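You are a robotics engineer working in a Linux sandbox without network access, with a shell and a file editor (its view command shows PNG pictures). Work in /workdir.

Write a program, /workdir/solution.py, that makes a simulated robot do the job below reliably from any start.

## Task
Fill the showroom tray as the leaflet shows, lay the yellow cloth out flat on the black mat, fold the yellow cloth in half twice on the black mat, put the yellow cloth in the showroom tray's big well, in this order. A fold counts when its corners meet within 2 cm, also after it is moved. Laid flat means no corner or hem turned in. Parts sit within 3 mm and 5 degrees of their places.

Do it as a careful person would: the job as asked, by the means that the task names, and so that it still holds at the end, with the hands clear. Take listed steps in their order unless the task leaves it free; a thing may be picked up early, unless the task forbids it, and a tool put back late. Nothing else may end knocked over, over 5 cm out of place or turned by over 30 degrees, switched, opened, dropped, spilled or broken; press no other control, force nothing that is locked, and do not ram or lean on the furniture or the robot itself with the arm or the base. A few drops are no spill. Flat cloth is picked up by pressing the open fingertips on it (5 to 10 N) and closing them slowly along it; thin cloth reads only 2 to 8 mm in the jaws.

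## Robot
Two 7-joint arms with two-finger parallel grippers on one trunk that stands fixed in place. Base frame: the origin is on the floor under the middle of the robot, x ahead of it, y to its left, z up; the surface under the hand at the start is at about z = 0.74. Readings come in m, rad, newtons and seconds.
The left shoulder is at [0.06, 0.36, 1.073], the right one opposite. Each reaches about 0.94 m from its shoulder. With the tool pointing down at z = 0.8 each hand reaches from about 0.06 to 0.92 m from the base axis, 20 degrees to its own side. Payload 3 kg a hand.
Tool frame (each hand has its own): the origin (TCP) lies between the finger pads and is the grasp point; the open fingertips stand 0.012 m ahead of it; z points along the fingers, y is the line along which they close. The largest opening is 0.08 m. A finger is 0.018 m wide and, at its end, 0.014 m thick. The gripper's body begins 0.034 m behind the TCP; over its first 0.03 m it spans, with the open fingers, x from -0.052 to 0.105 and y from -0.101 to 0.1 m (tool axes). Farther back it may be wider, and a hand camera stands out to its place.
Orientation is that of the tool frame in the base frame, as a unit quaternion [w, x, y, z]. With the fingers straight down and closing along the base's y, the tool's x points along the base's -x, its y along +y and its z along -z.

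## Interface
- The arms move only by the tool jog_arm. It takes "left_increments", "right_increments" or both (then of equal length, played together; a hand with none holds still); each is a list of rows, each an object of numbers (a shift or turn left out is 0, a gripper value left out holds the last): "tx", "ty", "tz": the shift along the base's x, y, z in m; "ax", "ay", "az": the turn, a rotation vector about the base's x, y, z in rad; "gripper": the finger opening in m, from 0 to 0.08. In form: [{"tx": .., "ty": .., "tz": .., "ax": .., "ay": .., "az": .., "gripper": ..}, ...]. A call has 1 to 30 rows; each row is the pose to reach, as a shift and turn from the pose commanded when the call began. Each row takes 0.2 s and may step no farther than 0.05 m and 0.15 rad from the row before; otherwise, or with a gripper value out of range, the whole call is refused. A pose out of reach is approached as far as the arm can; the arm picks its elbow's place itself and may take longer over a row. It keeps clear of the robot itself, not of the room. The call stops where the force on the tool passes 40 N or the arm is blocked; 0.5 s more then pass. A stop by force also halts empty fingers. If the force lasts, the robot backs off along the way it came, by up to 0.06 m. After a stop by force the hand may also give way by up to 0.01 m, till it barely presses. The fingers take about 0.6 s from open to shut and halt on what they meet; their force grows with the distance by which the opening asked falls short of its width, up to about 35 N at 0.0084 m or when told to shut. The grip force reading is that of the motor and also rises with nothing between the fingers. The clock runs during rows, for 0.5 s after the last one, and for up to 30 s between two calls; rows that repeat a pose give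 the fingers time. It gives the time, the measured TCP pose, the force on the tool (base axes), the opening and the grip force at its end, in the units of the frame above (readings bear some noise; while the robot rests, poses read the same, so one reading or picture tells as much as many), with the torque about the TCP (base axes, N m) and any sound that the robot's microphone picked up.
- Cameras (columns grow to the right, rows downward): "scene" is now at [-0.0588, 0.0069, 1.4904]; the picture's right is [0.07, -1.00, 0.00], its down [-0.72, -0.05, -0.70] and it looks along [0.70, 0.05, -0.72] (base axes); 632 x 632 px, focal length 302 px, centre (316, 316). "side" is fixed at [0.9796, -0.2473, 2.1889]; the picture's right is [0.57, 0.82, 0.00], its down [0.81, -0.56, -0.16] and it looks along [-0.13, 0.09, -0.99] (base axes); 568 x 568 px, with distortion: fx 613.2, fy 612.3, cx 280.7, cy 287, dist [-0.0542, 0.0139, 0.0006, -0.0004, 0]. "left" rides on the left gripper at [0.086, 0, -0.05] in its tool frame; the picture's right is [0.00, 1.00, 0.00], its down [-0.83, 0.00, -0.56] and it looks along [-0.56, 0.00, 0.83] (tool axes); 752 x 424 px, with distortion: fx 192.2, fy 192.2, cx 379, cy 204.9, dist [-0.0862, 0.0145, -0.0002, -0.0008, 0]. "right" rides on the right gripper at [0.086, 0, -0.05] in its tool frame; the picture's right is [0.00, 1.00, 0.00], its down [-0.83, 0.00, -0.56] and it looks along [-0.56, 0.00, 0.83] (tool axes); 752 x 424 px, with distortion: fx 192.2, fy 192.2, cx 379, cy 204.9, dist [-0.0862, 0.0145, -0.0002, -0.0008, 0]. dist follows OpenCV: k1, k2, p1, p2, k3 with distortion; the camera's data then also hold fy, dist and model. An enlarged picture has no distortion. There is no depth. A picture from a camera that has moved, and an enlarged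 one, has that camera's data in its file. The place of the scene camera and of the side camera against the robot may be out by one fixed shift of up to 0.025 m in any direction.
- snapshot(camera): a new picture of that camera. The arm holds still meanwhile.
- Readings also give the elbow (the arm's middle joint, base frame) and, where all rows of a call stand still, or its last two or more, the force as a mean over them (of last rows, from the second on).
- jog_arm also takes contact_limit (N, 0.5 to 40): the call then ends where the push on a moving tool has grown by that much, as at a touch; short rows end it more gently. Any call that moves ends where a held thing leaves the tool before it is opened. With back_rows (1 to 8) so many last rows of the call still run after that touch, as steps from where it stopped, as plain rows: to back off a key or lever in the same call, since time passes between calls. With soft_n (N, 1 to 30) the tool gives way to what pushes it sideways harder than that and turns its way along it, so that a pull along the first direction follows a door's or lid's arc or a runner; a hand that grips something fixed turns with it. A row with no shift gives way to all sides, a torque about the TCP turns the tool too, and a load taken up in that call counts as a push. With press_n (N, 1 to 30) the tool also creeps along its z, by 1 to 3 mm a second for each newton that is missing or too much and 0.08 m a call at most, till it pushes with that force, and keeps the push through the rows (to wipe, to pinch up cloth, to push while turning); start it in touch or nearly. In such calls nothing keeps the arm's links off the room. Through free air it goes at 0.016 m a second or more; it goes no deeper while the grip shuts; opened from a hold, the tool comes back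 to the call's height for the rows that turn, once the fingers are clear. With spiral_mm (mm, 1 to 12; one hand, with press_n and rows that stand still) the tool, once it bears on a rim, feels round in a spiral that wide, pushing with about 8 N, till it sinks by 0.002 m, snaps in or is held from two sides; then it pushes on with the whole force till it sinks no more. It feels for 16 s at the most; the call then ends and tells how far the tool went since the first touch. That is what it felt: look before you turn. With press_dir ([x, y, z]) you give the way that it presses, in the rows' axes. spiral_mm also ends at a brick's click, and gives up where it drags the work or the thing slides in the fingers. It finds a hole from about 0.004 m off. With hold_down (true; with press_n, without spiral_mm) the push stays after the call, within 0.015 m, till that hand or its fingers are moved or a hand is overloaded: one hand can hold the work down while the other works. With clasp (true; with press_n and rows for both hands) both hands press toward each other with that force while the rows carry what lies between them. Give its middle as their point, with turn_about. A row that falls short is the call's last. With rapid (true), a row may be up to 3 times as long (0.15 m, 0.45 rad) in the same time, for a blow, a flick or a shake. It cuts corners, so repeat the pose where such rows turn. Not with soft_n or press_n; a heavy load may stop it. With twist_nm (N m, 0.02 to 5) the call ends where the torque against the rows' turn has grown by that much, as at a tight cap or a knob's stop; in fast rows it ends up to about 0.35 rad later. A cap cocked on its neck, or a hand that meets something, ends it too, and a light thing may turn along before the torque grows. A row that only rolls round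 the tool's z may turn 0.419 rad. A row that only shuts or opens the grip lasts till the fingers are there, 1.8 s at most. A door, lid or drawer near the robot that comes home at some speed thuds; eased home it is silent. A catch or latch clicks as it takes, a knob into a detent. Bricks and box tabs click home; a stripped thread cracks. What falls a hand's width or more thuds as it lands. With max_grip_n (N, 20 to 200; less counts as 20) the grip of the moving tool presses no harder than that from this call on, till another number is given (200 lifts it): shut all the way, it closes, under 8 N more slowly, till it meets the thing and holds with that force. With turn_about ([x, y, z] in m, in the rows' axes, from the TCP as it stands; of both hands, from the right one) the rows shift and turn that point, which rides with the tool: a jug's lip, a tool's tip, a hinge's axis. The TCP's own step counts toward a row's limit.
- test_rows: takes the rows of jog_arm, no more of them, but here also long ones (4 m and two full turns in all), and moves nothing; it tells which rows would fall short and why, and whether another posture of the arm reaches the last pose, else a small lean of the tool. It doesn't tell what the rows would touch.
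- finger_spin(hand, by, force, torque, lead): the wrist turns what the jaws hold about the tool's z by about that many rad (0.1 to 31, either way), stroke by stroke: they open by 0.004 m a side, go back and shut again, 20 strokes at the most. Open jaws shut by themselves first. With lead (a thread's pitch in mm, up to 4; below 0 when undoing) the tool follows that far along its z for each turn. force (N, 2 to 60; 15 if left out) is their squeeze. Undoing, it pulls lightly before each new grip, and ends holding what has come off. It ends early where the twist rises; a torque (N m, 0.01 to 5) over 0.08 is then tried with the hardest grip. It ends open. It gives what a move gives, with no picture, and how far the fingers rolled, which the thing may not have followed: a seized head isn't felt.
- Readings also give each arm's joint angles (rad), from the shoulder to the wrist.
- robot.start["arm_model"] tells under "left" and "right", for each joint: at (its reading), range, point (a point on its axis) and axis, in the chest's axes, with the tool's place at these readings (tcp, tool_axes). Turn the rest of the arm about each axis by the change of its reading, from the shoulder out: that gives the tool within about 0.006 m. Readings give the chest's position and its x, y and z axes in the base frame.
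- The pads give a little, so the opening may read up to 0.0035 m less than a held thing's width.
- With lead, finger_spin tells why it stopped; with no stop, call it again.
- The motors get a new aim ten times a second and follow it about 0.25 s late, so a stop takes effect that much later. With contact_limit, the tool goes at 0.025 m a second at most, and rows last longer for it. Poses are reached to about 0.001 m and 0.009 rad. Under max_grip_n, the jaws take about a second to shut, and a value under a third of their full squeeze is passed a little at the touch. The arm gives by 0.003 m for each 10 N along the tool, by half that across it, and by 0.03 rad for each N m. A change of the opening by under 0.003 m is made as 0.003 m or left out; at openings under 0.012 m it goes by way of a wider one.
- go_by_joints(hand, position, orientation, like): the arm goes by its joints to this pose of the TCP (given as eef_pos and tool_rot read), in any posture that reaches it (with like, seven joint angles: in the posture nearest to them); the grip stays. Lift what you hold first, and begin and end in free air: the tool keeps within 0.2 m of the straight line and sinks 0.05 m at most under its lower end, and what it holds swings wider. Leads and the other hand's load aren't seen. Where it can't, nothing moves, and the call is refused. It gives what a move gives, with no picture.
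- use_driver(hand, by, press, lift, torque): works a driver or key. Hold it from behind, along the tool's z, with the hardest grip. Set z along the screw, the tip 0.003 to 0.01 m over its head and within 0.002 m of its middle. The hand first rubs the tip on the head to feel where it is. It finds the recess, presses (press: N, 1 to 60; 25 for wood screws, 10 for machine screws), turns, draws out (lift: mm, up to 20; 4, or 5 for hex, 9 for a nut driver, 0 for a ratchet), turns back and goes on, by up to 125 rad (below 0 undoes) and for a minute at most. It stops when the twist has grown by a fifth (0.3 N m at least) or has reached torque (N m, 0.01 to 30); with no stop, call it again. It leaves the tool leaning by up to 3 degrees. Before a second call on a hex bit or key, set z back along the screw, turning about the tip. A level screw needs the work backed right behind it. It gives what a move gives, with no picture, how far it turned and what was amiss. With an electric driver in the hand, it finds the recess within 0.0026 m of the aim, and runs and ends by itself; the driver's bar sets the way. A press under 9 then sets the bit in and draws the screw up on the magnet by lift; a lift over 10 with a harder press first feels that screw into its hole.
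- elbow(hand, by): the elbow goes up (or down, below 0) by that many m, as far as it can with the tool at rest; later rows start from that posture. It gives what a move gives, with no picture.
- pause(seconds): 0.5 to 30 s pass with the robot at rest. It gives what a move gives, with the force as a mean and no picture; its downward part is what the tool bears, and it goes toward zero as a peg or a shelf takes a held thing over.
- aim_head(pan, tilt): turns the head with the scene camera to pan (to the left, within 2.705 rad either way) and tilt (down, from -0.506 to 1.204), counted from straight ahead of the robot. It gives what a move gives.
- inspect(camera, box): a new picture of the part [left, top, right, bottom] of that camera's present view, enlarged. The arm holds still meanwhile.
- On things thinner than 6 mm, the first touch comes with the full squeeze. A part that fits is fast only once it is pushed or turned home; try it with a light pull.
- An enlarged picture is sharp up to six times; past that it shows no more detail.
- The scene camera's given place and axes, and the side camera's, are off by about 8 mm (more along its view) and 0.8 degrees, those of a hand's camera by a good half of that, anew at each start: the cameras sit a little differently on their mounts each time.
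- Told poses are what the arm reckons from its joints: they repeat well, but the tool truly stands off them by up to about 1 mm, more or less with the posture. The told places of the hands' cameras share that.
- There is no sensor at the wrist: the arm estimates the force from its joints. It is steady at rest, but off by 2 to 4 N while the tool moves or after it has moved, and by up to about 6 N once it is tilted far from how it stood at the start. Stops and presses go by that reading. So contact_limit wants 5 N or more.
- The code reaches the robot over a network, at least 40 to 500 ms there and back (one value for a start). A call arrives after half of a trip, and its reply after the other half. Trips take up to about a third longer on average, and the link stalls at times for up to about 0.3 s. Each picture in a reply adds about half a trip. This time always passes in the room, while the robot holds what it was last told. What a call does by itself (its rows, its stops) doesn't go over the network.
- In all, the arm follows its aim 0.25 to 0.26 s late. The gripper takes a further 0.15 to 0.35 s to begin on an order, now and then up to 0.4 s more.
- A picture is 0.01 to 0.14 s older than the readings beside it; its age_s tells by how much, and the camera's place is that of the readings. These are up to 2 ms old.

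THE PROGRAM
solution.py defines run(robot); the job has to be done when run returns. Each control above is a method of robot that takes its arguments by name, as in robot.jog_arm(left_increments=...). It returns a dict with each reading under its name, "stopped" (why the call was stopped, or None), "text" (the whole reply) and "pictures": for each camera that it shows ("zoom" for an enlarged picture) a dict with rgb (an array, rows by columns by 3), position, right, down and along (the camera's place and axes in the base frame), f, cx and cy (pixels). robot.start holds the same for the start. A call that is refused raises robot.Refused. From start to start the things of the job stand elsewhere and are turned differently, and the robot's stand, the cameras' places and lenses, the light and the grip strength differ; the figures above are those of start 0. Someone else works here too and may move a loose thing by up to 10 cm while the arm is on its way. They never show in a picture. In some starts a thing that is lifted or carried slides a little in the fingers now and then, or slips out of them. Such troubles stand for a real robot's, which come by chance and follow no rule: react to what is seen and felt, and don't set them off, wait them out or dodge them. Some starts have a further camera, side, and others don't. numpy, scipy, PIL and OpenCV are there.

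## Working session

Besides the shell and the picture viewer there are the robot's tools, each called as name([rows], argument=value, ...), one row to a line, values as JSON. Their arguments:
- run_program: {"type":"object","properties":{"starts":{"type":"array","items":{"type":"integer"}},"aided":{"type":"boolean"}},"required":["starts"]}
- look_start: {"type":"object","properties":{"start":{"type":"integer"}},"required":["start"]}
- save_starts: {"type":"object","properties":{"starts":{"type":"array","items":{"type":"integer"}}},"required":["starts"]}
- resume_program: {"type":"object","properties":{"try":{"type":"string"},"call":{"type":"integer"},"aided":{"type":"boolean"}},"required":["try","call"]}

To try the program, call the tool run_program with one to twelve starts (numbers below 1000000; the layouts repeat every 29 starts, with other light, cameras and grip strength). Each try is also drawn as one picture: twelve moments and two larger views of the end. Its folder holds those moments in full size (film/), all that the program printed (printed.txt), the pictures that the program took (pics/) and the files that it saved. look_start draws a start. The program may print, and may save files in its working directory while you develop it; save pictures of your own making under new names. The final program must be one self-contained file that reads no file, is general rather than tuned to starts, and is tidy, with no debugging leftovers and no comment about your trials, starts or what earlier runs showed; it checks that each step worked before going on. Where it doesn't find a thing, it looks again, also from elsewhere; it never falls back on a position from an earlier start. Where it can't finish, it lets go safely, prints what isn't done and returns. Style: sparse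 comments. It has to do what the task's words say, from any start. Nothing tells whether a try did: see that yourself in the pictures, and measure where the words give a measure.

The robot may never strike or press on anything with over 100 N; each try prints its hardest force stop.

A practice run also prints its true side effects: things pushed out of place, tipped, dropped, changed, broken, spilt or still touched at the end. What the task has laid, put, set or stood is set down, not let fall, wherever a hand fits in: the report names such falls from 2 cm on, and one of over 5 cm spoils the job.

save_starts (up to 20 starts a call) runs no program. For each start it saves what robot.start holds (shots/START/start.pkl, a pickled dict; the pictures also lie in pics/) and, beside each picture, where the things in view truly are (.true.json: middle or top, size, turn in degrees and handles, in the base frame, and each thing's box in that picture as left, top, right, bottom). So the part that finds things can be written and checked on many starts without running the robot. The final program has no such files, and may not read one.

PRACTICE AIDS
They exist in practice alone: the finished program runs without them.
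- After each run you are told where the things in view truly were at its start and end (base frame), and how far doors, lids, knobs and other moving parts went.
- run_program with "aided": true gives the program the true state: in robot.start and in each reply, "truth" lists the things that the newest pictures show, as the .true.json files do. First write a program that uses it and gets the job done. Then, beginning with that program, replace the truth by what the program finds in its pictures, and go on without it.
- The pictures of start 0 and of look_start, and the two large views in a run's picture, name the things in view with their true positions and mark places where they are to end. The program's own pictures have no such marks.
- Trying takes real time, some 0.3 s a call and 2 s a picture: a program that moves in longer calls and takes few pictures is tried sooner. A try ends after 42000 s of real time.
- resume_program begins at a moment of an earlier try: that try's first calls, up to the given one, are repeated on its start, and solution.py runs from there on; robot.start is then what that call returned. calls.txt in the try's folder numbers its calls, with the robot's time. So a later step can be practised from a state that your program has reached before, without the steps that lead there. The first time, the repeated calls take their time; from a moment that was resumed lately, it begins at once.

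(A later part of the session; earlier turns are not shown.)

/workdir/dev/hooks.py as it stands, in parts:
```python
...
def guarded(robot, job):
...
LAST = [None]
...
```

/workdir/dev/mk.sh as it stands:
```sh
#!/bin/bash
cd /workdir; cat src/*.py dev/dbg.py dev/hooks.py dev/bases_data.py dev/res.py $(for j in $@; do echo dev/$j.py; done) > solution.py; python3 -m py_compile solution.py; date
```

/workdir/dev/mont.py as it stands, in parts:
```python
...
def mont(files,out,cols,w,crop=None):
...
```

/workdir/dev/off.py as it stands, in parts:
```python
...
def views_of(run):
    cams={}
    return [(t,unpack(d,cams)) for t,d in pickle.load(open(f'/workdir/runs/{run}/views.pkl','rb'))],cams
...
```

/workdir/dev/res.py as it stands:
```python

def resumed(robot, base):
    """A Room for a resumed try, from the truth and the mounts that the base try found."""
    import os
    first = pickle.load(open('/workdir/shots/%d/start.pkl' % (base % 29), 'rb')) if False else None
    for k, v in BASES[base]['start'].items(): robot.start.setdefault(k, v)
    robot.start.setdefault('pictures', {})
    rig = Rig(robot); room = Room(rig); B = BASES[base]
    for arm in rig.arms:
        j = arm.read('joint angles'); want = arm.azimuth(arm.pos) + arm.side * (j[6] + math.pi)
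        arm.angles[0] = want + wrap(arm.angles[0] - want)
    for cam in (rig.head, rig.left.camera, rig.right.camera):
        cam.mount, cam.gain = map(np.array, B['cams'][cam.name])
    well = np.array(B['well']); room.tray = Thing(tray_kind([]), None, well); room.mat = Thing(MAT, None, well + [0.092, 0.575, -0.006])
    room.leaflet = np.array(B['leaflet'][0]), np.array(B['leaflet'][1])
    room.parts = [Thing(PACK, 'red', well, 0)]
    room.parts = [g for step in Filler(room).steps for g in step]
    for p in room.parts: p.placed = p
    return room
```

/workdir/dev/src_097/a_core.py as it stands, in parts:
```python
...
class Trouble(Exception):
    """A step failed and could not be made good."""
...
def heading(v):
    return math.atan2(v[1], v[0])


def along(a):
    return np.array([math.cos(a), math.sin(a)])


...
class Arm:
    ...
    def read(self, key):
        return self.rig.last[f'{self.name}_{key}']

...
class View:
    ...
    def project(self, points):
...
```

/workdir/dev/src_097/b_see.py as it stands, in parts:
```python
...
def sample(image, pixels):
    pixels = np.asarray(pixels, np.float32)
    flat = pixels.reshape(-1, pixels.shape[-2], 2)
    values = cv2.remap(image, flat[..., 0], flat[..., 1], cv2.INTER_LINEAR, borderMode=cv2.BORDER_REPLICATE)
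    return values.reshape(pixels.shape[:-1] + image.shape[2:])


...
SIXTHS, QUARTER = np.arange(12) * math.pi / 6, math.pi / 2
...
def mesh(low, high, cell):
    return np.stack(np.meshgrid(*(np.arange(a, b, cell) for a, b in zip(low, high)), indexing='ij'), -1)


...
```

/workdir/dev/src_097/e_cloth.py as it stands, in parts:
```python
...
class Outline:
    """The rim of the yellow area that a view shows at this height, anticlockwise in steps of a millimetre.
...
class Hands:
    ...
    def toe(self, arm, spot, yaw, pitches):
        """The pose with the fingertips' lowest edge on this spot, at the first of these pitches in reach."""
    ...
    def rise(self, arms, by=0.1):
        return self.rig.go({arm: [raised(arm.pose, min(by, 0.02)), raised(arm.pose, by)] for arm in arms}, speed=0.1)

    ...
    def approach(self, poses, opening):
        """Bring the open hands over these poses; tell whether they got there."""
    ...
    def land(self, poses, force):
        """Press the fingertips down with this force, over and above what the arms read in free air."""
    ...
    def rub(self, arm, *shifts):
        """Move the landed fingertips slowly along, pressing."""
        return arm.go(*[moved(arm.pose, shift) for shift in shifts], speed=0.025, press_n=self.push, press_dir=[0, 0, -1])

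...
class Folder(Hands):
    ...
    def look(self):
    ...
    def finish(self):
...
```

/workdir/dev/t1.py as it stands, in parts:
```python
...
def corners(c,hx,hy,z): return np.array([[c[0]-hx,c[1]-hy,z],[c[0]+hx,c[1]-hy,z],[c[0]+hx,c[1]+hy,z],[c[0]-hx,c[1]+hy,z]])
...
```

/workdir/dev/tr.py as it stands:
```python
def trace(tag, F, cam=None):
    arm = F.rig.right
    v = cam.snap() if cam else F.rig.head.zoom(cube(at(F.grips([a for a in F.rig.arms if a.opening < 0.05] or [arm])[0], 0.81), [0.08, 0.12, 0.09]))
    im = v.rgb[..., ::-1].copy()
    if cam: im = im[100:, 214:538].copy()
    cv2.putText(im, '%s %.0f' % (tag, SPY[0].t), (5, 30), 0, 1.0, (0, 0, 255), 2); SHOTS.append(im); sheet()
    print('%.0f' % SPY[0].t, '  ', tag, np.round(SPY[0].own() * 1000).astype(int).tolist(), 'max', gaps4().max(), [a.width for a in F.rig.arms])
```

```bash
cd /workdir && cat src/e_cloth.py | sed -n 331,660p
```

```text
        room.park(rig.other(arm))
        yaw = arm.azimuth(spot)
        eye = at(spot - 0.1 * along(yaw), self.surface + 0.35)
        room.travel(arm, np.r_[eye - tool_rot([yaw, 0.6, 0]) @ LENS_PLACE, yaw, 0.6, 0], 0.08)
        return arm.camera.zoom(cube(at(spot, self.surface), [0.24, 0.24, 0]))

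    def look(self):
        room = self.room
        for self.where in (self.where, room.mat.pos[:2], self.bench, room.tray.pos[:2]):
            for _ in range(3):
                view = self.view_of(self.where)
                cloth = Outline(view, room.floor(self.where) + 0.004, self.where)
                room.fronts += front_edge(view, room.mat, room.table)
                if not cloth.found:
                    break
                off, self.where = norm(cloth.middle - self.where), cloth.middle
                if cloth.whole and off < 0.1:
                    break
            if cloth.found:
                note('look', cloth, self)
                return cloth
        raise Trouble('the cloth was not found')

    def hanging(self, middle, rise):
        """The length and the area of the cloth as it hangs from the hands, seen from the head."""
        points = lattice([middle[0]], middle[1] + np.arange(-0.2, 0.2, 0.004), self.surface + np.arange(rise, 0, -0.004))
        view = self.rig.head.zoom(points)
        mask = sample(tint(view, 'yellow'), view.project(points)).reshape(100, -1) > 0.5
        note('hanging', view)
        return 0.004 * np.sum(mask.sum(0) > 10), 0.004 ** 2 * mask.sum()

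    # -- laying it flat

    def pairs(self, cloth):
        """Ways to take two tips of the cloth: (merit, spots for the left and the right hand, side that they lie on)."""
        for a, b in itertools.permutations(cloth.tips, 2):
            line, span = unit(a.pos - b.pos), norm(a.pos - b.pos)
            way = np.sign((cloth.middle - a.pos) @ perp(line))
            spots = np.array([tip.pos + 0.024 * tip.inward + 0.008 * way * perp(line) for tip in (a, b)])
            if norm(spots[0] - spots[1]) < 0.095 or abs(wrap(heading(spots[0] - spots[1]) - 1.75)) > 1.15:
                continue
            first, last = (a.index, b.index)[::-int(way)]
            between = cloth.stretch(first, last + len(cloth.points) * (last < first))
            notch = np.max((between - a.pos) @ perp(line) * way)
            spoilt = sum(norm(spot - other) < 0.035 for spot in spots for other in self.rucks + self.missed)
            hem = math.exp(-((len(between) * CELL - SIDE) / 0.035) ** 2) * (cloth.area > 0.4 * SIDE ** 2)
            merit = a.merit + b.merit + (1 + hem) * math.sqrt(a.merit * b.merit) + min(span, SIDE) + 0.5 * hem - \
                25 * notch - 0.5 * (way > 0) - 0.4 * spoilt - 3 * (span > 0.3 and cloth.area > 0.7 * SIDE ** 2)
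            yield merit + self.chance.normal(0, 0.2 * (len(self.areas) > 4)), spots, way

    def stance(self, spots, strokes=np.zeros((2, 2))):
        """Poses of both hands on these spots, back to back and with room for these strokes, if there are any."""
        line = spots[0] - spots[1]
        for skew in (0, -0.25, 0.25, -0.5, 0.5, -0.7, 0.7):
            yaw, room = heading(line) + skew, norm(line) * math.cos(skew)
            poses = {arm: self.toe(arm, spot, yaw + math.pi * (arm.side < 0), (0, -0.15, -0.3)[2 * (room < 0.19):])
                     for arm, spot in zip(self.rig.arms, spots)}
            if room > 0.094 and abs(wrap(yaw - 1.75)) < 1 and self.fits(poses) and \
                    self.fits({arm: moved(poses[arm], stroke) for arm, stroke in zip(poses, strokes) if stroke.any()}):
                return poses
        return None

    def choose(self, cloth):
        """The best pair of tips, with the shift that first brings it within reach."""
        options = []
        for merit, spots, way in sorted(self.pairs(cloth), key=lambda pair: -pair[0])[:8]:
            toward = self.bench - spots.mean(0)
            shifts = [size * unit(toward) for size in np.r_[0, np.arange(0.04, norm(toward) + 0.04, 0.03)]]
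            shift = next((shift for shift in shifts if self.stance(spots + 0.7 * shift)), None)
            if shift is not None:
                options.append((merit - 0.5 * (1 + self.moves) ** 2 * shift.any(), spots, way, shift))
        return max(options, key=lambda option: option[0], default=None)

    def spread(self, cloth):
        """Take two tips, pull the cloth taut between them and lay it out."""
        rig, arms, choice = self.rig, self.rig.arms, self.choose(cloth)
        if choice is None or len(self.areas) > 1 and max(self.areas[-2:] + [cloth.area]) < 0.5 * SIDE ** 2:
            return self.fetch(cloth)
        merit, spots, way, shift = choice
        note('pair', round(merit, 2), *spots, way, shift)
        if shift.any():
            return self.move(cloth, shift)
        if not self.pinch(self.stance(spots), toward=cloth.middle):
            return self.missed.extend(spots)
        middle, grips = self.grips(arms)

        def apart(width, spacing):
            return {arm: (arm.side * spacing / 2 * LEFT, np.array([arm.side * QUARTER, -0.3 * (width < 0.19), 0]))
                    for arm in arms}

        width = 2 * norm(grips[rig.left][0]) - 0.003
        self.areas.append(cloth.area)
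        self.where, self.rucks, self.missed, self.moves = self.bench, [], [], 0
        if not (self.carry(grips, middle, 0.12, speed=0.15) and self.carry(apart(width, width), self.bench, 0.3) and
                self.carry(apart(width, 0.36), self.bench, 0.3, speed=0.025, contact_limit=5)):
            return None
        width = 2 * norm(self.grips(arms)[1][rig.left][0]) - 0.008
        length, area = self.hanging(self.bench, 0.3)
        note('taut', round(width, 3), round(length, 3), round(area / SIDE ** 2, 2))
        grips = apart(width, width)
        # Held by a whole hem, it is let go over the table's edge, where the pinched rucks fall open.
        self.over_edge = not self.over_edge and way < 0 and 0.2 < width < SIDE and area > 0.68 * SIDE ** 2 and length > 0.19
        if self.over_edge:
            end, way, tilt = np.array([self.room.front - 0.03, self.home[1]]), -AHEAD, 0.6
        else:
            ends = [np.array([self.room.front + ahead, self.bench[1] + max(0, width / 2 - 0.13)]) for ahead in np.arange(0.3, 0.23, -0.01)]
            end, way, tilt = next((end for end in ends if self.fits(self.held(grips, end, 0.009))), ends[-1]), AHEAD, 0
            self.rucks = [end + offset for offset, _ in grips.values()]
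        self.where = end - 0.11 * way
        if self.lay(grips, end, way, np.clip(length, 0.21, 0.25), tilt):
            self.let_go(arms)
        return None

    def smooth(self, cloth):
        """Stroke a curled corner out while the other hand holds the cloth down."""
        curled = np.argmin(np.linalg.norm(cloth.corners - cloth.middle, axis=1))
        way = unit(cloth.middle - cloth.corners[curled - 2])
        order = 1 if way[1] < 0 else -1
        holder, hand = self.rig.arms[::order]
        spots, strokes = cloth.middle + np.outer((-0.01, 0.125), way)[::order], np.outer((0, 0.075), way)[::order]
        poses = self.stance(spots, strokes)
        if poses is None:
            aside = next((aside for aside in (0.06, 0.1, 0.14) if self.stance(spots - 0.7 * aside * LEFT, strokes)), None)
            return self.move(cloth, -aside * LEFT) if aside and cloth.middle[1] - aside > self.bench[1] else self.spread(cloth)
        self.over_edge = False
        if self.approach(poses, 0) and self.land({holder: poses[holder]}, 11):
            self.rig.jog({holder: [{'tx': 0.0}] * 2}, press_n=self.push, press_dir=[0, 0, -1], hold_down=True)
            if self.land({hand: poses[hand]}, 3):
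                self.rub(hand, strokes.sum(0))
        for arm in (hand, holder):
            self.rise([arm], 0.04)
        return None

    def move(self, cloth, shift):
        """Draw the whole cloth along by its leading side."""
        self.moves += 1
        if self.moves < 6 and self.slide(*cloth.foothold(unit(shift)), shift):
            self.where, self.rucks = cloth.middle + shift, [ruck + shift for ruck in self.rucks]
        else:
            self.fetch(cloth)

    def fetch(self, cloth):
        """Lift the cloth by one tip, so that its folds fall open, and lay it out where both hands get at it."""
        tips = [(tip.merit, tip.pos + 0.026 * tip.inward) for tip in cloth.tips] + [(0, cloth.middle)]
        tips.sort(key=lambda tip: sum(norm(tip[1] - other) < 0.03 for other in self.missed) - tip[0])
        arms = self.rig.arms[::1 if cloth.middle[1] > self.bench[1] - 0.08 else -1]
        for (_, spot), arm, turn in itertools.product(tips, arms, (0, 0.8, 1.6, 2.4)):
            square = heading(spot - cloth.middle) + turn
            pose = self.toe(arm, spot, square, (0, 0.3, 0.6))
            if pose is not None:
                pose[2] += self.room.floor(spot) - self.room.table
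            if self.fits({arm: pose}):
                break
        else:
            raise Trouble('the cloth is out of reach')
        note('fetch', arm.name, spot)
        if not self.pinch({arm: pose}, toward=cloth.middle):
            return self.missed.append(spot)
        middle, grips = self.grips([arm])
        end = np.array([self.room.front + 0.13, self.bench[1] + 0.185 + 0.035 * arm.side])
        upright = {arm: (0 * end, arm.angles * [1, 0, 0])}
        upright[arm][1][0] = arm.azimuth(end) + arm.side * np.clip(arm.side * (arm.angles[0] - arm.azimuth(middle)), 1, 4)
        self.where, self.rucks, self.missed, self.areas, self.moves = end - 0.18 * LEFT, [end], [], [], 0
        if self.carry(grips, middle, 0.2, speed=0.12) and self.carry(grips, end - 0.37 * LEFT, 0.38, speed=0.15) and \
                self.lay(upright, end, LEFT, 0.33, 0):
            self.let_go([arm])
        return None

    # -- folding

    def fold_once(self, cloth):
        """Lift the flat cloth by the middles of its side hems, and lay it down doubled."""
        across, poses = cloth.across, {}
        for arm, middle in zip(self.rig.arms, (cloth.corners[2:].mean(0), cloth.corners[:2].mean(0))):
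            spot = cloth.edge_point(arm.side * across, middle) - arm.side * 0.008 * across
            spot += perp(across) * ((middle - spot) @ perp(across))
            poses[arm] = self.toe(arm, spot, heading(arm.side * across), (0, -0.15, -0.3, -0.35))
        if not self.fits(poses):
            return self.move(cloth, self.home - 0.025 * AHEAD - cloth.middle)
        if not self.pinch(poses):
            return None
        middle, grips = self.grips(poses)
        square, brink = self.turned(grips, QUARTER - heading(across)), self.room.front - 0.035 - self.home[0]
        self.where = self.home
        self.over_edge = self.laid = self.folded = self.moves = False
        # Drawn up over the table's edge, the two layers lie down without a tuck.
        if self.carry(grips, middle, 0.145, speed=0.12) and \
                self.follow(square, self.home, AHEAD, (brink, 0.145, 0), (brink, 0.05, 0.15), (-0.04, 0.022, 0.3), (0, 0.009, 0.3)):
            self.rig.pause(1.5)
            self.take_end(square)
        return None

    def take_end(self, grips):
        """Lay the strip with its left corners over the table's edge, and bring the right hand round to those."""
        room, (left, right), way = self.room, self.rig.arms, along(QUARTER / 2)
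        corner = np.array([room.front - 0.032, max(0.08, room.tray.pos[1] + 0.395)])
        end = corner + 0.122 * way - SIDE / 2 * perp(way)
        for share in np.linspace(0, 1, 4):
            slant = self.turned(grips, share * heading(way))
            slant[left] = slant[left][0] * (1 - 0.04 * share), np.array([QUARTER, -SPLAY, 0])
            if not self.carry(slant, (1 - share) * (self.home - 0.07 * AHEAD) + share * (end - 0.25 * way), 0.14, speed=0.1):
                return
        self.where = end - SIDE / 4 * way
        if not self.follow(slant, end, way, (-0.13, 0.095, 0.1), (-0.035, 0.03, 0.15), (0, 0.011, 0.1)):
            return
        self.let_go([right])
        over = self.held({right: (0 * way, CLAMP)}, corner - [0, 0.065], 0.16)[right]
        right.go(level(right.pose, over[2]), over)
        for _ in range(2):
            strip = Outline(right.camera.zoom(cube(at(corner + 0.05 * AHEAD, self.surface), [0.07, 0.1, 0])), self.surface, corner)
            if not strip.found:
                break
            a, b = (strip.edge_point(side * LEFT, np.array([room.front + 0.004, corner[1]])) for side in (1, -1))
            corner = (a + b) / 2 + perp(a - b) / 2 + 0.004 * LEFT
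            note('corner', LAST[0], corner, corner)
            if self.clamp(np.array([room.front - 0.006, corner[1]])):
                middle, grips = self.hoist([left, right], 0.26)
                return grips and self.fold_again(grips, corner - middle, -perp(way))
        self.let_go([left])

    def lying_corner(self, arm, near, outward):
        """The corner of the cloth on the mat that lies farthest out this way, as this hand sees it."""
        grid = mesh(near - 0.05, near + 0.05, CELL)
        points = np.dstack([grid, np.full(grid.shape[:2], self.surface + 0.002)])
        view = arm.camera.zoom(points)
        cloth = grid[ndimage.binary_opening(sample(tint(view, 'yellow'), view.project(points)) > 0.5)]
        out = cloth @ outward
        corner = cloth[out > out.max() - 0.006].mean(0) + 0.004 * outward if len(cloth) else near
        note('corner', view, near, corner)
        return corner

    def fold_again(self, grips, corner, length):
        """Draw the hanging strip's free end over the table's edge onto the mat, and bring the held end down onto it.

        The held corner's offset and the strip's lengthwise direction are those at which it was taken.
        """
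        way, start = along(-0.33), np.maximum(self.room.mat.pos[:2] - MAT.half[:2] + [0.035, 0.14], 0.14)
        self.where = start + 0.07 * way
        if not self.follow(self.turned(grips, heading(way) - heading(length)), start, way, (-0.135, 0.26, 0), (-0.135, 0.035, 0),
                           (0.08, 0.035, 0), (0.175, 0.12, 0), (0.115, 0.117, 0)):
            return
        left, right = (self.lying_corner(arm, start + 0.025 * way + arm.side * SIDE / 4 * perp(way), unit(arm.side * perp(way) - way)) for arm in grips)
        way = unit(way - 2 * perp(unit(left - right)))
        turn = heading(way) - heading(length)
        note('turn', heading(way), corner)
        if self.follow(self.turned(grips, turn), right - rot_z(turn)[:2, :2] @ (corner + 0.003 * LEFT), way, (0.025, 0.045, -0.1), (0.006, 0.016, -0.15)):
            self.unclamp(grips, -along(turn))
            self.folds = 2

    def shove(self, cloth, by):
        """Push the packet this much nearer to the table's edge; the fingers lean over its fold, so that it can't buckle."""
        arm, way = self.rig.left, unit(cloth.ahead + AHEAD)
        spot = cloth.edge_point(way, cloth.middle - 0.01 * LEFT) + 0.03 * way
        poses = {arm: self.toe(arm, spot, max(-0.4, arm.azimuth(spot) - 0.25), [0.65])}
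        if self.fits(poses) and self.approach(poses, 0.07) and self.land(poses, 4):
            start = raised(arm.pose, 0.0015)
            arm.go(start, moved(start, -(by / way[0] + 0.034) * way), speed=0.03)
            note('shoved', self)
            arm.go(raised(arm.pose, 0.004), moved(arm.pose, 0.03 * way, 0.008), speed=0.03)
            self.where = cloth.middle - by * way

    def loose_corner(self, cloth):
        """Where the packet's four corners would be if they didn't droop over the table's edge."""
        hem = cloth.edge_point(-LEFT, np.maximum(cloth.corners[0] + 0.015 * AHEAD, (self.room.front + 0.004, -1)))
        way = unit(hem - cloth.corners[1] - 0.1 * unit(cloth.corners[2] - cloth.corners[3]))
        return hem + way * ((cloth.corners[3] - hem) @ way)

    def stow(self, cloth, corner):
        """Take the packet by its four corners where they overhang, and lay it out in the big well."""
        room, arm, way = self.room, self.rig.right, along(self.room.tray.yaw + 0.72)
        spot = np.minimum(corner + 0.036 * unit(cloth.corners[2] - corner), (room.front - 0.006, 1))
        grips = {arm: (0 * way, np.array([heading(way) - QUARTER, max(heading(cloth.middle - spot) - SPLAY, -0.2), 0]))}
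        note('stow', spot, grips[arm][1])
        if self.approach(self.held({arm: (0 * way, CLAMP)}, spot - WAY_IN[0][:2], 0.1), 0.08) and self.clamp(spot) and \
                self.hoist([arm], 0.21, min(0, 0.17 - spot[1]))[1]:
            self.where = room.tray.pos[:2]
            if self.follow(grips, self.where, way, (-0.11, 0.21, 0), (-0.11, 0.18, 0), (-0.07, 0.148, 0.1),
                           (0.027, 0.045, 0.2), (0.052, 0.02, 0.2)):
                self.unclamp([arm], way)

    # -- the whole

    @staticmethod
    def measures(cloth, side, short, long, dent, bulge):
        """Whether the cloth lies as a neat square of this size."""
        return side - short < cloth.sides.min() and cloth.sides.max() < side + long and cloth.dent < dent and cloth.bulge < bulge

    def flat(self, cloth):
        return self.measures(cloth, SIDE, 0.012, 0.02, 0.008, 0.02) and cloth.diagonals.min() > 0.372 and \
            cloth.area > SIDE ** 2 and abs(heading(cloth.ahead)) < 0.3

    def on_mat(self, cloth):
        return self.room.off_mat(cloth.points).max() < 0.008 * bool(self.folds)

    def in_well(self, cloth):
        tray = self.room.tray
        return rim_distance((cloth.points - tray.pos[:2]) @ tray.rot[:2, :2], (0.087, 0.089), 0).max() < 0.01

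    def finish(self):
        for _ in range(100):
            cloth = self.look()
            if self.folds == 2 and self.measures(cloth, SIDE / 2, 0.02 + 0.015 * self.folded, 0.018, 0.008, 0.016):
                if self.in_well(cloth):
                    return
                self.folded = self.folded or self.on_mat(cloth)
                if self.folded and self.moves < 5 and self.room.off_mat(cloth.middle) < 0.03:
                    corner = self.loose_corner(cloth)
                    short = min(PACKET_OVER + corner[0], cloth.middle[0] - 0.04) - self.room.front
                    self.moves += 1
                    if short < 0.01:
                        self.stow(cloth, corner)
                    else:
                        self.shove(cloth, short + 0.012 * (self.moves > 1))
                    continue
            self.folds, self.laid = 0, self.flat(cloth) and (self.laid or self.on_mat(cloth))
            if self.room.off_tray(cloth.points).min() < 0:
                self.fetch(cloth)
            elif cloth.points[:, 0].min() < self.room.front + 0.004:
                self.move(cloth, max(0.06, self.home[0] + SIDE / 2 - cloth.edge_point(AHEAD)[0]) * AHEAD)
            elif self.over_edge and cloth.area > 0.95 * SIDE ** 2 and cloth.diagonals.min() < 0.372:
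                self.smooth(cloth)
            elif not self.flat(cloth):
                self.spread(cloth)
            elif not self.laid:
                self.move(cloth, self.room.mat.pos[:2] - MAT.half[:2] + 0.012 - cloth.points.min(0))
            else:
                self.fold_once(cloth)
        raise Trouble('the cloth would not come right')
```

```bash
cd /workdir && for s in 165 166 167 168 169 170 171 172; do echo == $s; grep -E "LOOK f2|stow|out of reach" runs/097_start$s/log.txt | tail -7 | cut -c1-260; done
```

```text
== 165
1379 LOOK f2 26% at [565 241] sides [134 139 124 136] diag [188 189] dent 2 bulge 10 | open 0.25 gaps [16  6  9 15 10 10] top 0.772 [[476, 212, 733], [489, 206, 726], [484, 208, 728], [486, 201, 734]]
   [1389.8] left hand out of reach, approached as far as the arm can: row 9 (row 9: joint 6 at its end (1 is at the shoulder); short by 0.006 m and 0.0 rad)
   [1396.7] left hand out of reach, approached as far as the arm can: row 7 (row 7: the arm would meet the robot's body; short by 0.01 m and 0.0 rad)
1397 LOOK f2 26% at [559 243] sides [135 139 121 132] diag [184 188] dent 2 bulge 12 | open 0.24 gaps [16  4 10 16 12  9] top 0.771 [[472, 215, 726], [486, 208, 722], [482, 210, 722], [482, 203, 729]]
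1397  > stow [0.477 0.201]
1397   stow [0.5046 0.2167] [-0.8525  0.1733  0.    ]
1462 LOOK f2 25% at [ 647 -289] sides [143 139 134 109] diag [184 186] dent 4 bulge 11 | open 0.24 gaps [24  6  9 20 19  9] top 0.772 [[700, -208, 749], [696, -230, 758], [694, -225, 755], [701, -228, 751]]
== 166
1216 LOOK f2 28% at [652 161] sides [137 143 126 145] diag [189 200] dent 1 bulge 11 | open 0.26 gaps [ 7  2 11 11  9 10] top 0.774 [[572, 118, 749], [571, 122, 743], [571, 124, 743], [581, 119, 743]]
1236 LOOK f2 27% at [567 183] sides [138 142 119 142] diag [189 194] dent 2 bulge 11 | open 0.25 gaps [13  4  7 14 13  4] top 0.775 [[477, 163, 738], [486, 163, 728], [485, 167, 729], [489, 162, 731]]
   [1247.3] left hand out of reach, approached as far as the arm can: row 12 (row 12: joint 6 at its end (1 is at the shoulder); short by 0.006 m and 0.0 rad)
1254 LOOK f2 26% at [556 187] sides [132 142 116 135] diag [178 193] dent 1 bulge 14 | open 0.24 gaps [12  4  6 13 11  4] top 0.774 [[475, 168, 714], [487, 168, 711], [485, 171, 711], [488, 167, 715]]
1254  > stow [0.468 0.154]
1254   stow [0.5018 0.1661] [-0.8517  0.0837  0.    ]
1314 LOOK f2 28% at [ 647 -335] sides [138 142 150 109] diag [184 196] dent 6 bulge 15 | open 0.26 gaps [31 17  8 12 15 20] top 0.773 [[701, -256, 749], [682, -279, 758], [689, -264, 753], [696, -265, 756]]
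== 167
918 LOOK f2 28% at [663 169] sides [141 144 126 141] diag [190 200] dent 1 bulge 9 | open 0.26 gaps [ 9  6 12 11  4 14] top 0.774 [[578, 130, 744], [584, 137, 744], [580, 133, 743], [586, 123, 745]]
937 LOOK f2 27% at [565 190] sides [139 142 120 140] diag [186 196] dent 1 bulge 10 | open 0.26 gaps [ 9  8 14 12 10 15] top 0.774 [[477, 165, 732], [485, 170, 733], [486, 165, 727], [483, 155, 736]]
   [948.1] left hand out of reach, approached as far as the arm can: row 10 (row 10: joint 6 at its end (1 is at the shoulder); short by 0.006 m and 0.0 rad)
955 LOOK f2 27% at [561 192] sides [135 143 119 136] diag [181 196] dent 0 bulge 11 | open 0.25 gaps [10  8 14 12 11 15] top 0.773 [[475, 167, 723], [483, 172, 726], [486, 167, 720], [480, 157, 728]]
955  > stow [0.47 0.16]
955   stow [0.502  0.1724] [-0.8539  0.0366  0.    ]
1017 LOOK f2 26% at [ 643 -342] sides [140 138 146 108] diag [178 198] dent 1 bulge 12 | open 0.26 gaps [15  9 20 10 19 19] top 0.776 [[709, -270, 750], [695, -275, 753], [696, -281, 759], [713, -279, 749]]
== 168
   [938.3] left hand out of reach, approached as far as the arm can: row 7 (row 7: joint 4, 7 at its end (1 is at the shoulder); short by 0.021 m and 0.052 rad)
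938 LOOK f2 27% at [574 299] sides [137 141 122 142] diag [188 195] dent 3 bulge 10 | open 0.25 gaps [12  3 11 14  9 12] top 0.776 [[479, 281, 736], [490, 284, 739], [488, 282, 737], [488, 272, 741]]
   [963.6] left hand out of reach, approached as far as the arm can: row 7 (row 7: joint 4 at its end (1 is at the shoulder); short by 0.01 m and 0.017 rad)
964 LOOK f2 26% at [558 305] sides [123 141 117 141] diag [177 194] dent 1 bulge 10 | open 0.24 gaps [12  4 15 18  8 17] top 0.775 [[477, 288, 707], [483, 292, 716], [482, 289, 713], [476, 278, 722]]
964  > stow [0.467 0.273]
964   stow [0.5008 0.285 ] [-0.8523  0.0582  0.    ]
1025 LOOK f2 27% at [ 648 -237] sides [139 137 147 110] diag [178 198] dent 1 bulge 13 | open 0.26 gaps [18  4 19 11 20 19] top 0.777 [[703, -156, 749], [689, -166, 754], [690, -169, 757], [707, -166, 749]]
== 169
936 LOOK f2 27% at [651 100] sides [136 142 125 136] diag [183 198] dent 0 bulge 11 | open 0.25 gaps [2 3 1 6 5 4] top 0.772 [[573, 60, 748], [573, 59, 746], [575, 57, 744], [574, 57, 743]]
955 LOOK f2 26% at [559 118] sides [131 140 122 130] diag [178 192] dent 1 bulge 13 | open 0.25 gaps [3 6 2 8 5 8] top 0.772 [[479, 90, 725], [479, 91, 722], [483, 87, 723], [484, 85, 722]]
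955  > stow [0.473 0.077]
955   stow [0.5024 0.0924] [-0.8537  0.1371  0.    ]
1020 LOOK f2 26% at [ 642 -441] sides [141 135 137 113] diag [180 191] dent 0 bulge 11 | open 0.26 gaps [ 4  5  4 11  8  9] top 0.768 [[700, -368, 750], [699, -370, 753], [696, -374, 753], [696, -378, 754]]
== 170
816 LOOK f2 29% at [660  99] sides [134 144 132 147] diag [194 201] dent 1 bulge 9 | open 0.27 gaps [ 3 11  3 13 11 13] top 0.766 [[584, 51, 748], [581, 50, 749], [577, 58, 743], [578, 61, 743]]
836 LOOK f2 27% at [560 124] sides [127 142 125 137] diag [182 193] dent 1 bulge 11 | open 0.25 gaps [ 2 15  2 15 14 17] top 0.764 [[479, 96, 719], [478, 94, 718], [485, 105, 710], [487, 106, 711]]
836  > stow [0.47 0.09]
836   stow [0.5018 0.1029] [-0.8531  0.0707  0.    ]
897 LOOK f2 26% at [ 641 -435] sides [132 134 147 114] diag [178 194] dent 0 bulge 10 | open 0.26 gaps [ 1 14 19 29 13 30] top 0.773 [[708, -368, 749], [709, -369, 749], [697, -368, 756], [684, -381, 760]]
== 171
1056 LOOK f2 28% at [656 159] sides [140 145 126 143] diag [189 201] dent 0 bulge 10 | open 0.26 gaps [3 6 2 8 5 8] top 0.778 [[573, 118, 750], [572, 115, 750], [575, 117, 745], [576, 117, 743]]
1081 LOOK f2 27% at [562 176] sides [135 143 125 139] diag [189 194] dent 3 bulge 11 | open 0.25 gaps [ 2  6  5 11  7 10] top 0.773 [[475, 142, 734], [476, 140, 734], [482, 141, 733], [485, 142, 729]]
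1081  > stow [0.478 0.134]
1081   stow [0.5043 0.1498] [-0.8529  0.1439  0.    ]
1148 LOOK f2 26% at [ 638 -339] sides [138 136 133 124] diag [189 187] dent 0 bulge 11 | open 0.26 gaps [ 3 12  4 15 12 14] top 0.771 [[708, -271, 749], [709, -274, 749], [699, -277, 754], [698, -281, 755]]
== 172
1094   stow [0.4916 0.1217] [-0.856   0.0699  0.    ]
1165 LOOK f2 29% at [ 635 -413] sides [172 115 127 176] diag [232 177] dent 15 bulge 15 | open 0.27 gaps [ 14   2 228 214  16 226] top 0.799 [[699, -342, 758], [705, -332, 751], [706, -330, 751], [553, -496, 783]]
1550 LOOK f2 25% at [661 118] sides [121 143 125 137] diag [182 190] dent 1 bulge 10 | open 0.24 gaps [10 10 13  6 18  5] top 0.78 [[585, 75, 743], [586, 84, 747], [580, 92, 745], [584, 80, 746]]
1568 LOOK f2 24% at [555 139] sides [120 142 120 126] diag [175 184] dent 0 bulge 7 | open 0.24 gaps [20 11 12 19 26  5] top 0.78 [[491, 102, 718], [480, 111, 732], [475, 120, 727], [477, 108, 729]]
1568  > stow [0.469 0.106]
1568   stow [0.5009 0.1205] [-0.856   0.0592  0.    ]
1633 LOOK f2 24% at [ 642 -391] sides [140 129 125 127] diag [179 190] dent 3 bulge 7 | open 0.24 gaps [27  7 12 21 30  7] top 0.777 [[703, -348, 767], [706, -326, 752], [700, -322, 752], [705, -333, 752]]
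```

```bash
cd /workdir && cat dev/pick.py dev/tr.py dev/v.py dev/callat.py dev/addbase.py dev/r.sh
```

```text
# pick.py BATCH start:t,t start:t ... : rectified top views at these times
exec(open('/workdir/dev/off.py').read())
import re
ims = []; H = float(os.environ.get('H', 0.13)); W = int(os.environ.get('W', 300))
for a in sys.argv[2:]:
    s, ts = a.split(':'); run = '%s_start%s' % (sys.argv[1], s); V, cams = views_of(run); log = open('/workdir/runs/%s/log.txt' % run).read()
    for t in ts.split(','):
        tag, v = min(((tag, v) for tag, v in V if tag.startswith('view_of')), key=lambda x: abs(float(x[0].split('@')[1]) - float(t)))
        m = min(re.findall(r'(\d+) LOOK f\d \d+% at \[\s*(-?\d+)\s+(-?\d+)\]', log), key=lambda m: abs(float(m[0]) - float(t))); c = np.array([float(m[1]), float(m[2])]) / 1000
        g = mesh(c - H, c + H, 2 * H / W)[::-1, ::-1]
        im = sample(v.rgb, v.project(np.dstack([g, np.full(g.shape[:2], 0.746)])))[..., ::-1].copy()
        f = lambda p: (int((c[1] + H - p[1]) / (2 * H / W)), int((c[0] + H - p[0]) / (2 * H / W)))
        cl = [x for x in (v.things or []) if 'cloth' in x['name']]
        for p in (cl[0]['own_corners'] if cl else []): cv2.circle(im, f(p), 3, (255, 0, 0), 1)
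        cv2.putText(im, s + ' ' + t, (3, 14), 0, 0.5, (0, 0, 255), 1); ims.append(im)
mont(ims, '/workdir/tmp/m1.png', int(os.environ.get('C', 5)), W)

def trace(tag, F, cam=None):
    arm = F.rig.right
    v = cam.snap() if cam else F.rig.head.zoom(cube(at(F.grips([a for a in F.rig.arms if a.opening < 0.05] or [arm])[0], 0.81), [0.08, 0.12, 0.09]))
    im = v.rgb[..., ::-1].copy()
    if cam: im = im[100:, 214:538].copy()
    cv2.putText(im, '%s %.0f' % (tag, SPY[0].t), (5, 30), 0, 1.0, (0, 0, 255), 2); SHOTS.append(im); sheet()
    print('%.0f' % SPY[0].t, '  ', tag, np.round(SPY[0].own() * 1000).astype(int).tolist(), 'max', gaps4().max(), [a.width for a in F.rig.arms])

def _no(self, *a): raise Trouble('undone')
Folder.spread = Folder.fetch = Folder.move = _no
def job(robot):
    room = resumed(robot, 164); F = Folder(room); F.where = np.array([0.664, 0.109]); F.folds = 2
    F.finish(); return 'done'
def run(robot): guarded(robot, job)
import sys,re
for spec in sys.argv[1:]:
    run,t=spec.split(':'); L=open(f'/workdir/runs/{run}/calls.txt').read().split('\n')
    print(run,*[l[:60] for l in L if (m:=re.search(r'(\d+\.?\d*) s',l)) and abs(float(m.group(1))-float(t))<2.5],sep='\n   ')
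import pickle,glob,json,numpy as np
exec(open('/workdir/dev/bases_data.py').read())
for f in glob.glob('/workdir/runs/*/base.pkl'):
    s=int(f.split('start')[1].split('/')[0]); b=pickle.load(open(f,'rb'))
    BASES[s]=json.loads(json.dumps(b,default=lambda a:np.asarray(a).tolist()))
open('/workdir/dev/bases_data.py','w').write('\nBASES = '+repr(BASES)+'\n'); print(list(BASES))
#!/bin/bash
cd /workdir; date; r=$(ls -d runs/* | tail -1); echo $r; grep -v 'as much as was asked' $r/log.txt | cut -c1-420; tail -n 1 $r/calls.txt; cp $r/sheet.png tmp/m1.png
```

```bash
cd /workdir && python3 dev/addbase.py && H=0.11 W=330 C=4 python3 dev/pick.py 097 165:1397,1462 166:1254,1314 167:955,1017 168:964,1025 169:955,1020 170:836,897 171:1081,1148 172:1568,1633
```

```text
[70, 73, 65, 75, 68, 104, 102, 101, 105, 131, 125, 116, 123, 118, 119, 132, 141, 122, 151, 156, 152, 147, 150, 148, 155, 145, 157, 164, 163, 160, 158, 159, 161, 168, 165, 166, 169, 172, 170, 171, 167]
```

View /workdir/tmp/m1.png

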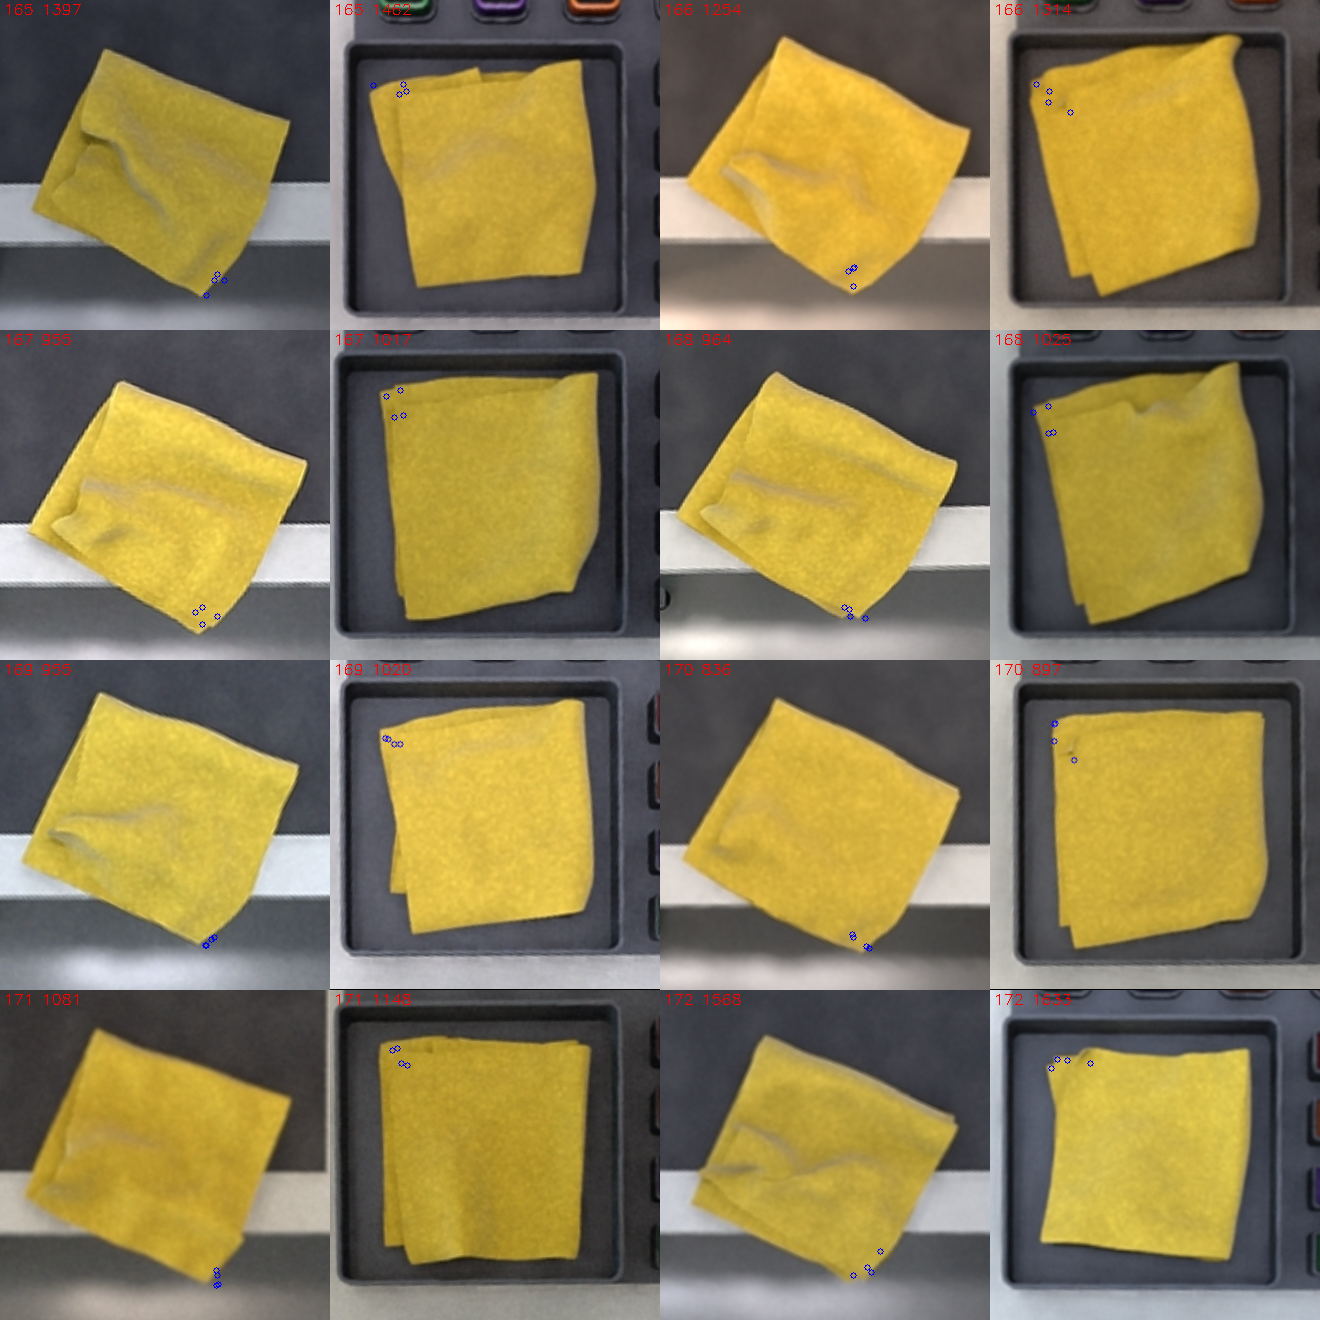

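```bash
cd /workdir && cat > dev/corner.py <<'EOF'
# corner.py BATCH start:t ... : close rectified views of the loose corner
exec(open('/workdir/dev/off.py').read())
ims = []; H = 0.04; W = 300
for a in sys.argv[2:]:
    s, ts = a.split(':'); V, cams = views_of('%s_start%s' % (sys.argv[1], s))
    for t in ts.split(','):
        tag, v = min(((tag, v) for tag, v in V if tag.startswith('view_of')), key=lambda x: abs(float(x[0].split('@')[1]) - float(t)))
        own = np.array([x for x in v.things if 'cloth' in x['name']][0]['own_corners']); c = own.mean(0)[:2]
        g = mesh(c - H, c + H, 2 * H / W)[::-1, ::-1]
        im = sample(v.rgb, v.project(np.dstack([g, np.full(g.shape[:2], own[:, 2].mean())])))[..., ::-1].astype(float)
        r = im[..., 2] + im[..., 1]; m = np.percentile(r, 80); im = np.dstack([np.clip((r / m - 0.7) / 0.38, 0, 1) * 255] * 3).astype(np.uint8)
        f = lambda p: (int((c[1] + H - p[1]) / (2 * H / W)), int((c[0] + H - p[0]) / (2 * H / W)))
        for p in own: cv2.circle(im, f(p), 3, (255, 0, 0), 1)
        cv2.putText(im, s + ' ' + t, (3, 14), 0, 0.5, (0, 0, 255), 1); ims.append(im)
mont(ims, '/workdir/tmp/m1.png', int(os.environ.get('C', 4)), W)
EOF
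python3 dev/corner.py 097 165:1462 166:1314 170:897 172:1633; python3 dev/callat.py 097_start170:836 097_start166:1254
```

```text
097_start170
   443 834.0 s jog_arm
   444 836.0 s jog_arm
   445 836.0 s inspect
097_start166
   594 1253.6 s jog_arm
   595 1253.8 s inspect
```

View /workdir/tmp/m1.png

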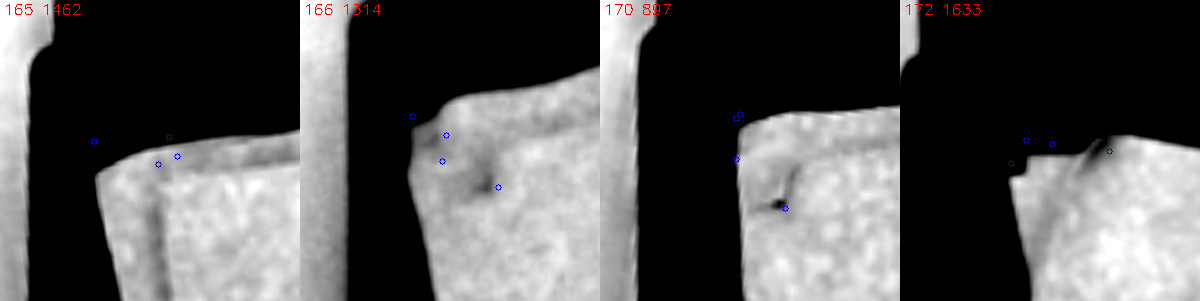

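```bash
cd /workdir && grep -E "LOOK f2|stow|shove" runs/097_start172/log.txt | cut -c1-230 | head -16; cat > dev/v.py <<'EOF'

def _no(self, *a): raise Trouble('undone')
Folder.spread = Folder.fetch = Folder.move = _no
MOMENTS = {836: (170, (0.56, 0.124), True), 1254: (166, (0.556, 0.187), True), 1348: (165, (0.663, 0.218), False)}
def job(robot):
    base, where, folded = MOMENTS.get(min(MOMENTS, key=lambda t: abs(t - SPY[0].t))) if min(abs(t - SPY[0].t) for t in MOMENTS) < 3 else (164, (0.664, 0.109), False)
    room = resumed(robot, base); F = Folder(room); F.where = np.array(where); F.folds = 2; F.folded = folded
    F.finish()
    arm, way = F.rig.right, along(0.78)
    for k in range(2):
        cloth = F.look() if k else Outline(LAST[0], 0.752, F.where)
        corner = cloth.corners[2]
        pose = F.toe(arm, corner - 0.045 * way, heading(way) - QUARTER, [0]); pose[2] += 0.012
        F.approach({arm: pose}, 0); F.land({arm: pose}, 3); trace('landed', F, arm.camera)
        F.rub(arm, 0.01 * way); trace('rubbed', F, arm.camera)
        F.rise([arm], 0.04); trace('up', F, arm.camera)
    F.look()
    return 'done'
def run(robot): guarded(robot, job)
EOF
dev/mk.sh m_cloth tr v
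```

```text
692 LOOK f2 27% at [666 119] sides [150 140 123 127] diag [184 197] dent 5 bulge 14 | open 0.25 gaps [18  6  6 21 22  7] top 0.785 [[577, 99, 756], [586, 85, 749], [585, 83, 743], [590, 87, 744]]
692  > shove
713 LOOK f2 24% at [558 141] sides [145 142 105 125] diag [176 187] dent 9 bulge 19 | open 0.24 gaps [16 14  6 26 28 13] top 0.785 [[468, 142, 738], [473, 127, 738], [482, 118, 733], [485, 123, 735]]
1030 LOOK f2 28% at [661 120] sides [137 145 139 138] diag [196 199] dent 1 bulge 4 | open 0.26 gaps [8 5 8 3 6 8] top 0.766 [[578, 80, 744], [585, 77, 745], [583, 81, 747], [577, 77, 743]]
1030  > shove
1050 LOOK f2 26% at [566 139] sides [129 144 133 131] diag [187 192] dent 0 bulge 6 | open 0.25 gaps [ 9  4 10  4  9  9] top 0.767 [[483, 107, 730], [487, 102, 737], [486, 106, 738], [484, 103, 729]]
1050  > shove
1066 LOOK f2 25% at [550 143] sides [116 142 132 128] diag [174 192] dent 0 bulge 8 | open 0.24 gaps [12  4 16  6 12 15] top 0.767 [[482, 112, 705], [479, 107, 716], [478, 111, 716], [485, 108, 702]]
1066  > stow [0.457 0.109]
1066   stow [0.4905 0.1223] [-0.856  0.049  0.   ]
1094 LOOK f2 25% at [550 143] sides [116 143 129 128] diag [173 191] dent 0 bulge 9 | open 0.24 gaps [12  4 16  6 12 15] top 0.767 [[482, 112, 705], [479, 107, 716], [478, 111, 716], [485, 108, 702]]
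1094  > stow [0.458 0.108]
1094   stow [0.4916 0.1217] [-0.856   0.0699  0.    ]
1165 LOOK f2 29% at [ 635 -413] sides [172 115 127 176] diag [232 177] dent 15 bulge 15 | open 0.27 gaps [ 14   2 228 214  16 226] top 0.799 [[699, -342, 758], [705, -332, 751], [706, -330, 751], [553, -496, 783]]
1550 LOOK f2 25% at [661 118] sides [121 143 125 137] diag [182 190] dent 1 bulge 10 | open 0.24 gaps [10 10 13  6 18  5] top 0.78 [[585, 75, 743], [586, 84, 747], [580, 92, 745], [584, 80, 746]]
1550  > shove
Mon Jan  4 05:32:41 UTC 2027
```

resume_program(try="097_start170", call=445, aided=true)

```text
start 170: the program ran to its end; ended at 926 s after 58 calls; force stops 0; side effects: none; picture: runs/098_start170/film.png
truly, at the start (base frame, m): small cleaner bottle middle [0.7, -0.139, 0.78], turned -57.0 degrees; round watch charger middle [0.719, -0.221, 0.746], turned -172.0 degrees; green watch head middle [0.711, -0.277, 0.745], turned -95.0 degrees; green strap pack middle [0.725, -0.078, 0.772], turned 103.0 degrees; round watch charger middle [0.537, -0.004, 0.748], turned 60.0 degrees; purple watch head middle [0.797, -0.142, 0.745], turned 11.0 degrees; purple strap pack middle [0.798, -0.236, 0.772], turned -89.0 degrees; round watch charger middle [0.656, -0.08, 0.746], turned -99.0 degrees; orange watch head middle [0.641, -0.168, 0.745], turned 11.0 degrees; orange strap pack middle [0.593, -0.121, 0.772], turned -97.0 degrees; round watch charger middle [0.864, -0.276, 0.746], turned -86.0 degrees; red watch head middle [0.534, -0.091, 0.745], turned 121.0 degrees; red strap pack middle [0.627, -0.306, 0.772], turned 40.0 degrees; yellow cloth middle [0.773, 0.19, 0.761], its own corners [[0.734, 0.28, 0.743], [0.747, 0.196, 0.743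], [0.785, 0.069, 0.743], [0.702, 0.177, 0.755]], 26% lying open; black mat top [0.73, 0.14, 0.742], turned -90.0 degrees; showroom tray's big well top [0.638, -0.435, 0.748], turned -90.0 degrees
truly, at the end (base frame, m): small cleaner bottle middle [0.847, -0.574, 0.788], turned -57.0 degrees; round watch charger middle [0.848, -0.475, 0.754], turned -37.0 degrees; green watch head middle [0.77, -0.383, 0.753], turned -90.0 degrees; green strap pack middle [0.574, -0.571, 0.78], turned 90.0 degrees; round watch charger middle [0.848, -0.375, 0.754], turned 60.0 degrees; purple watch head middle [0.77, -0.444, 0.753], turned -90.0 degrees; purple strap pack middle [0.618, -0.571, 0.78], turned -90.0 degrees; round watch charger middle [0.848, -0.526, 0.754], turned -144.0 degrees; orange watch head middle [0.77, -0.507, 0.753], turned -90.0 degrees; orange strap pack middle [0.662, -0.571, 0.78], turned -91.0 degrees; round watch charger middle [0.848, -0.426, 0.754], turned -131.0 degrees; red watch head middle [0.77, -0.569, 0.753], turned -89.0 degrees; red strap pack middle [0.706, -0.57, 0.78], turned 90.0 degrees; yellow cloth middle [0.649, -0.427, 0.751], its own corners [[0.711, -0.367, 0.749], [0.714, -0.364, 0.749], [0.711, -0.357, 0.754], [0.699, -0.369, 0.759]], 26% lying open; black mat top [0.73, 0.14, 0.742], turned -90.0 degrees; showroom tray's big well top [0.638, -0.435, 0.748], turned -90.0 degrees
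done
```

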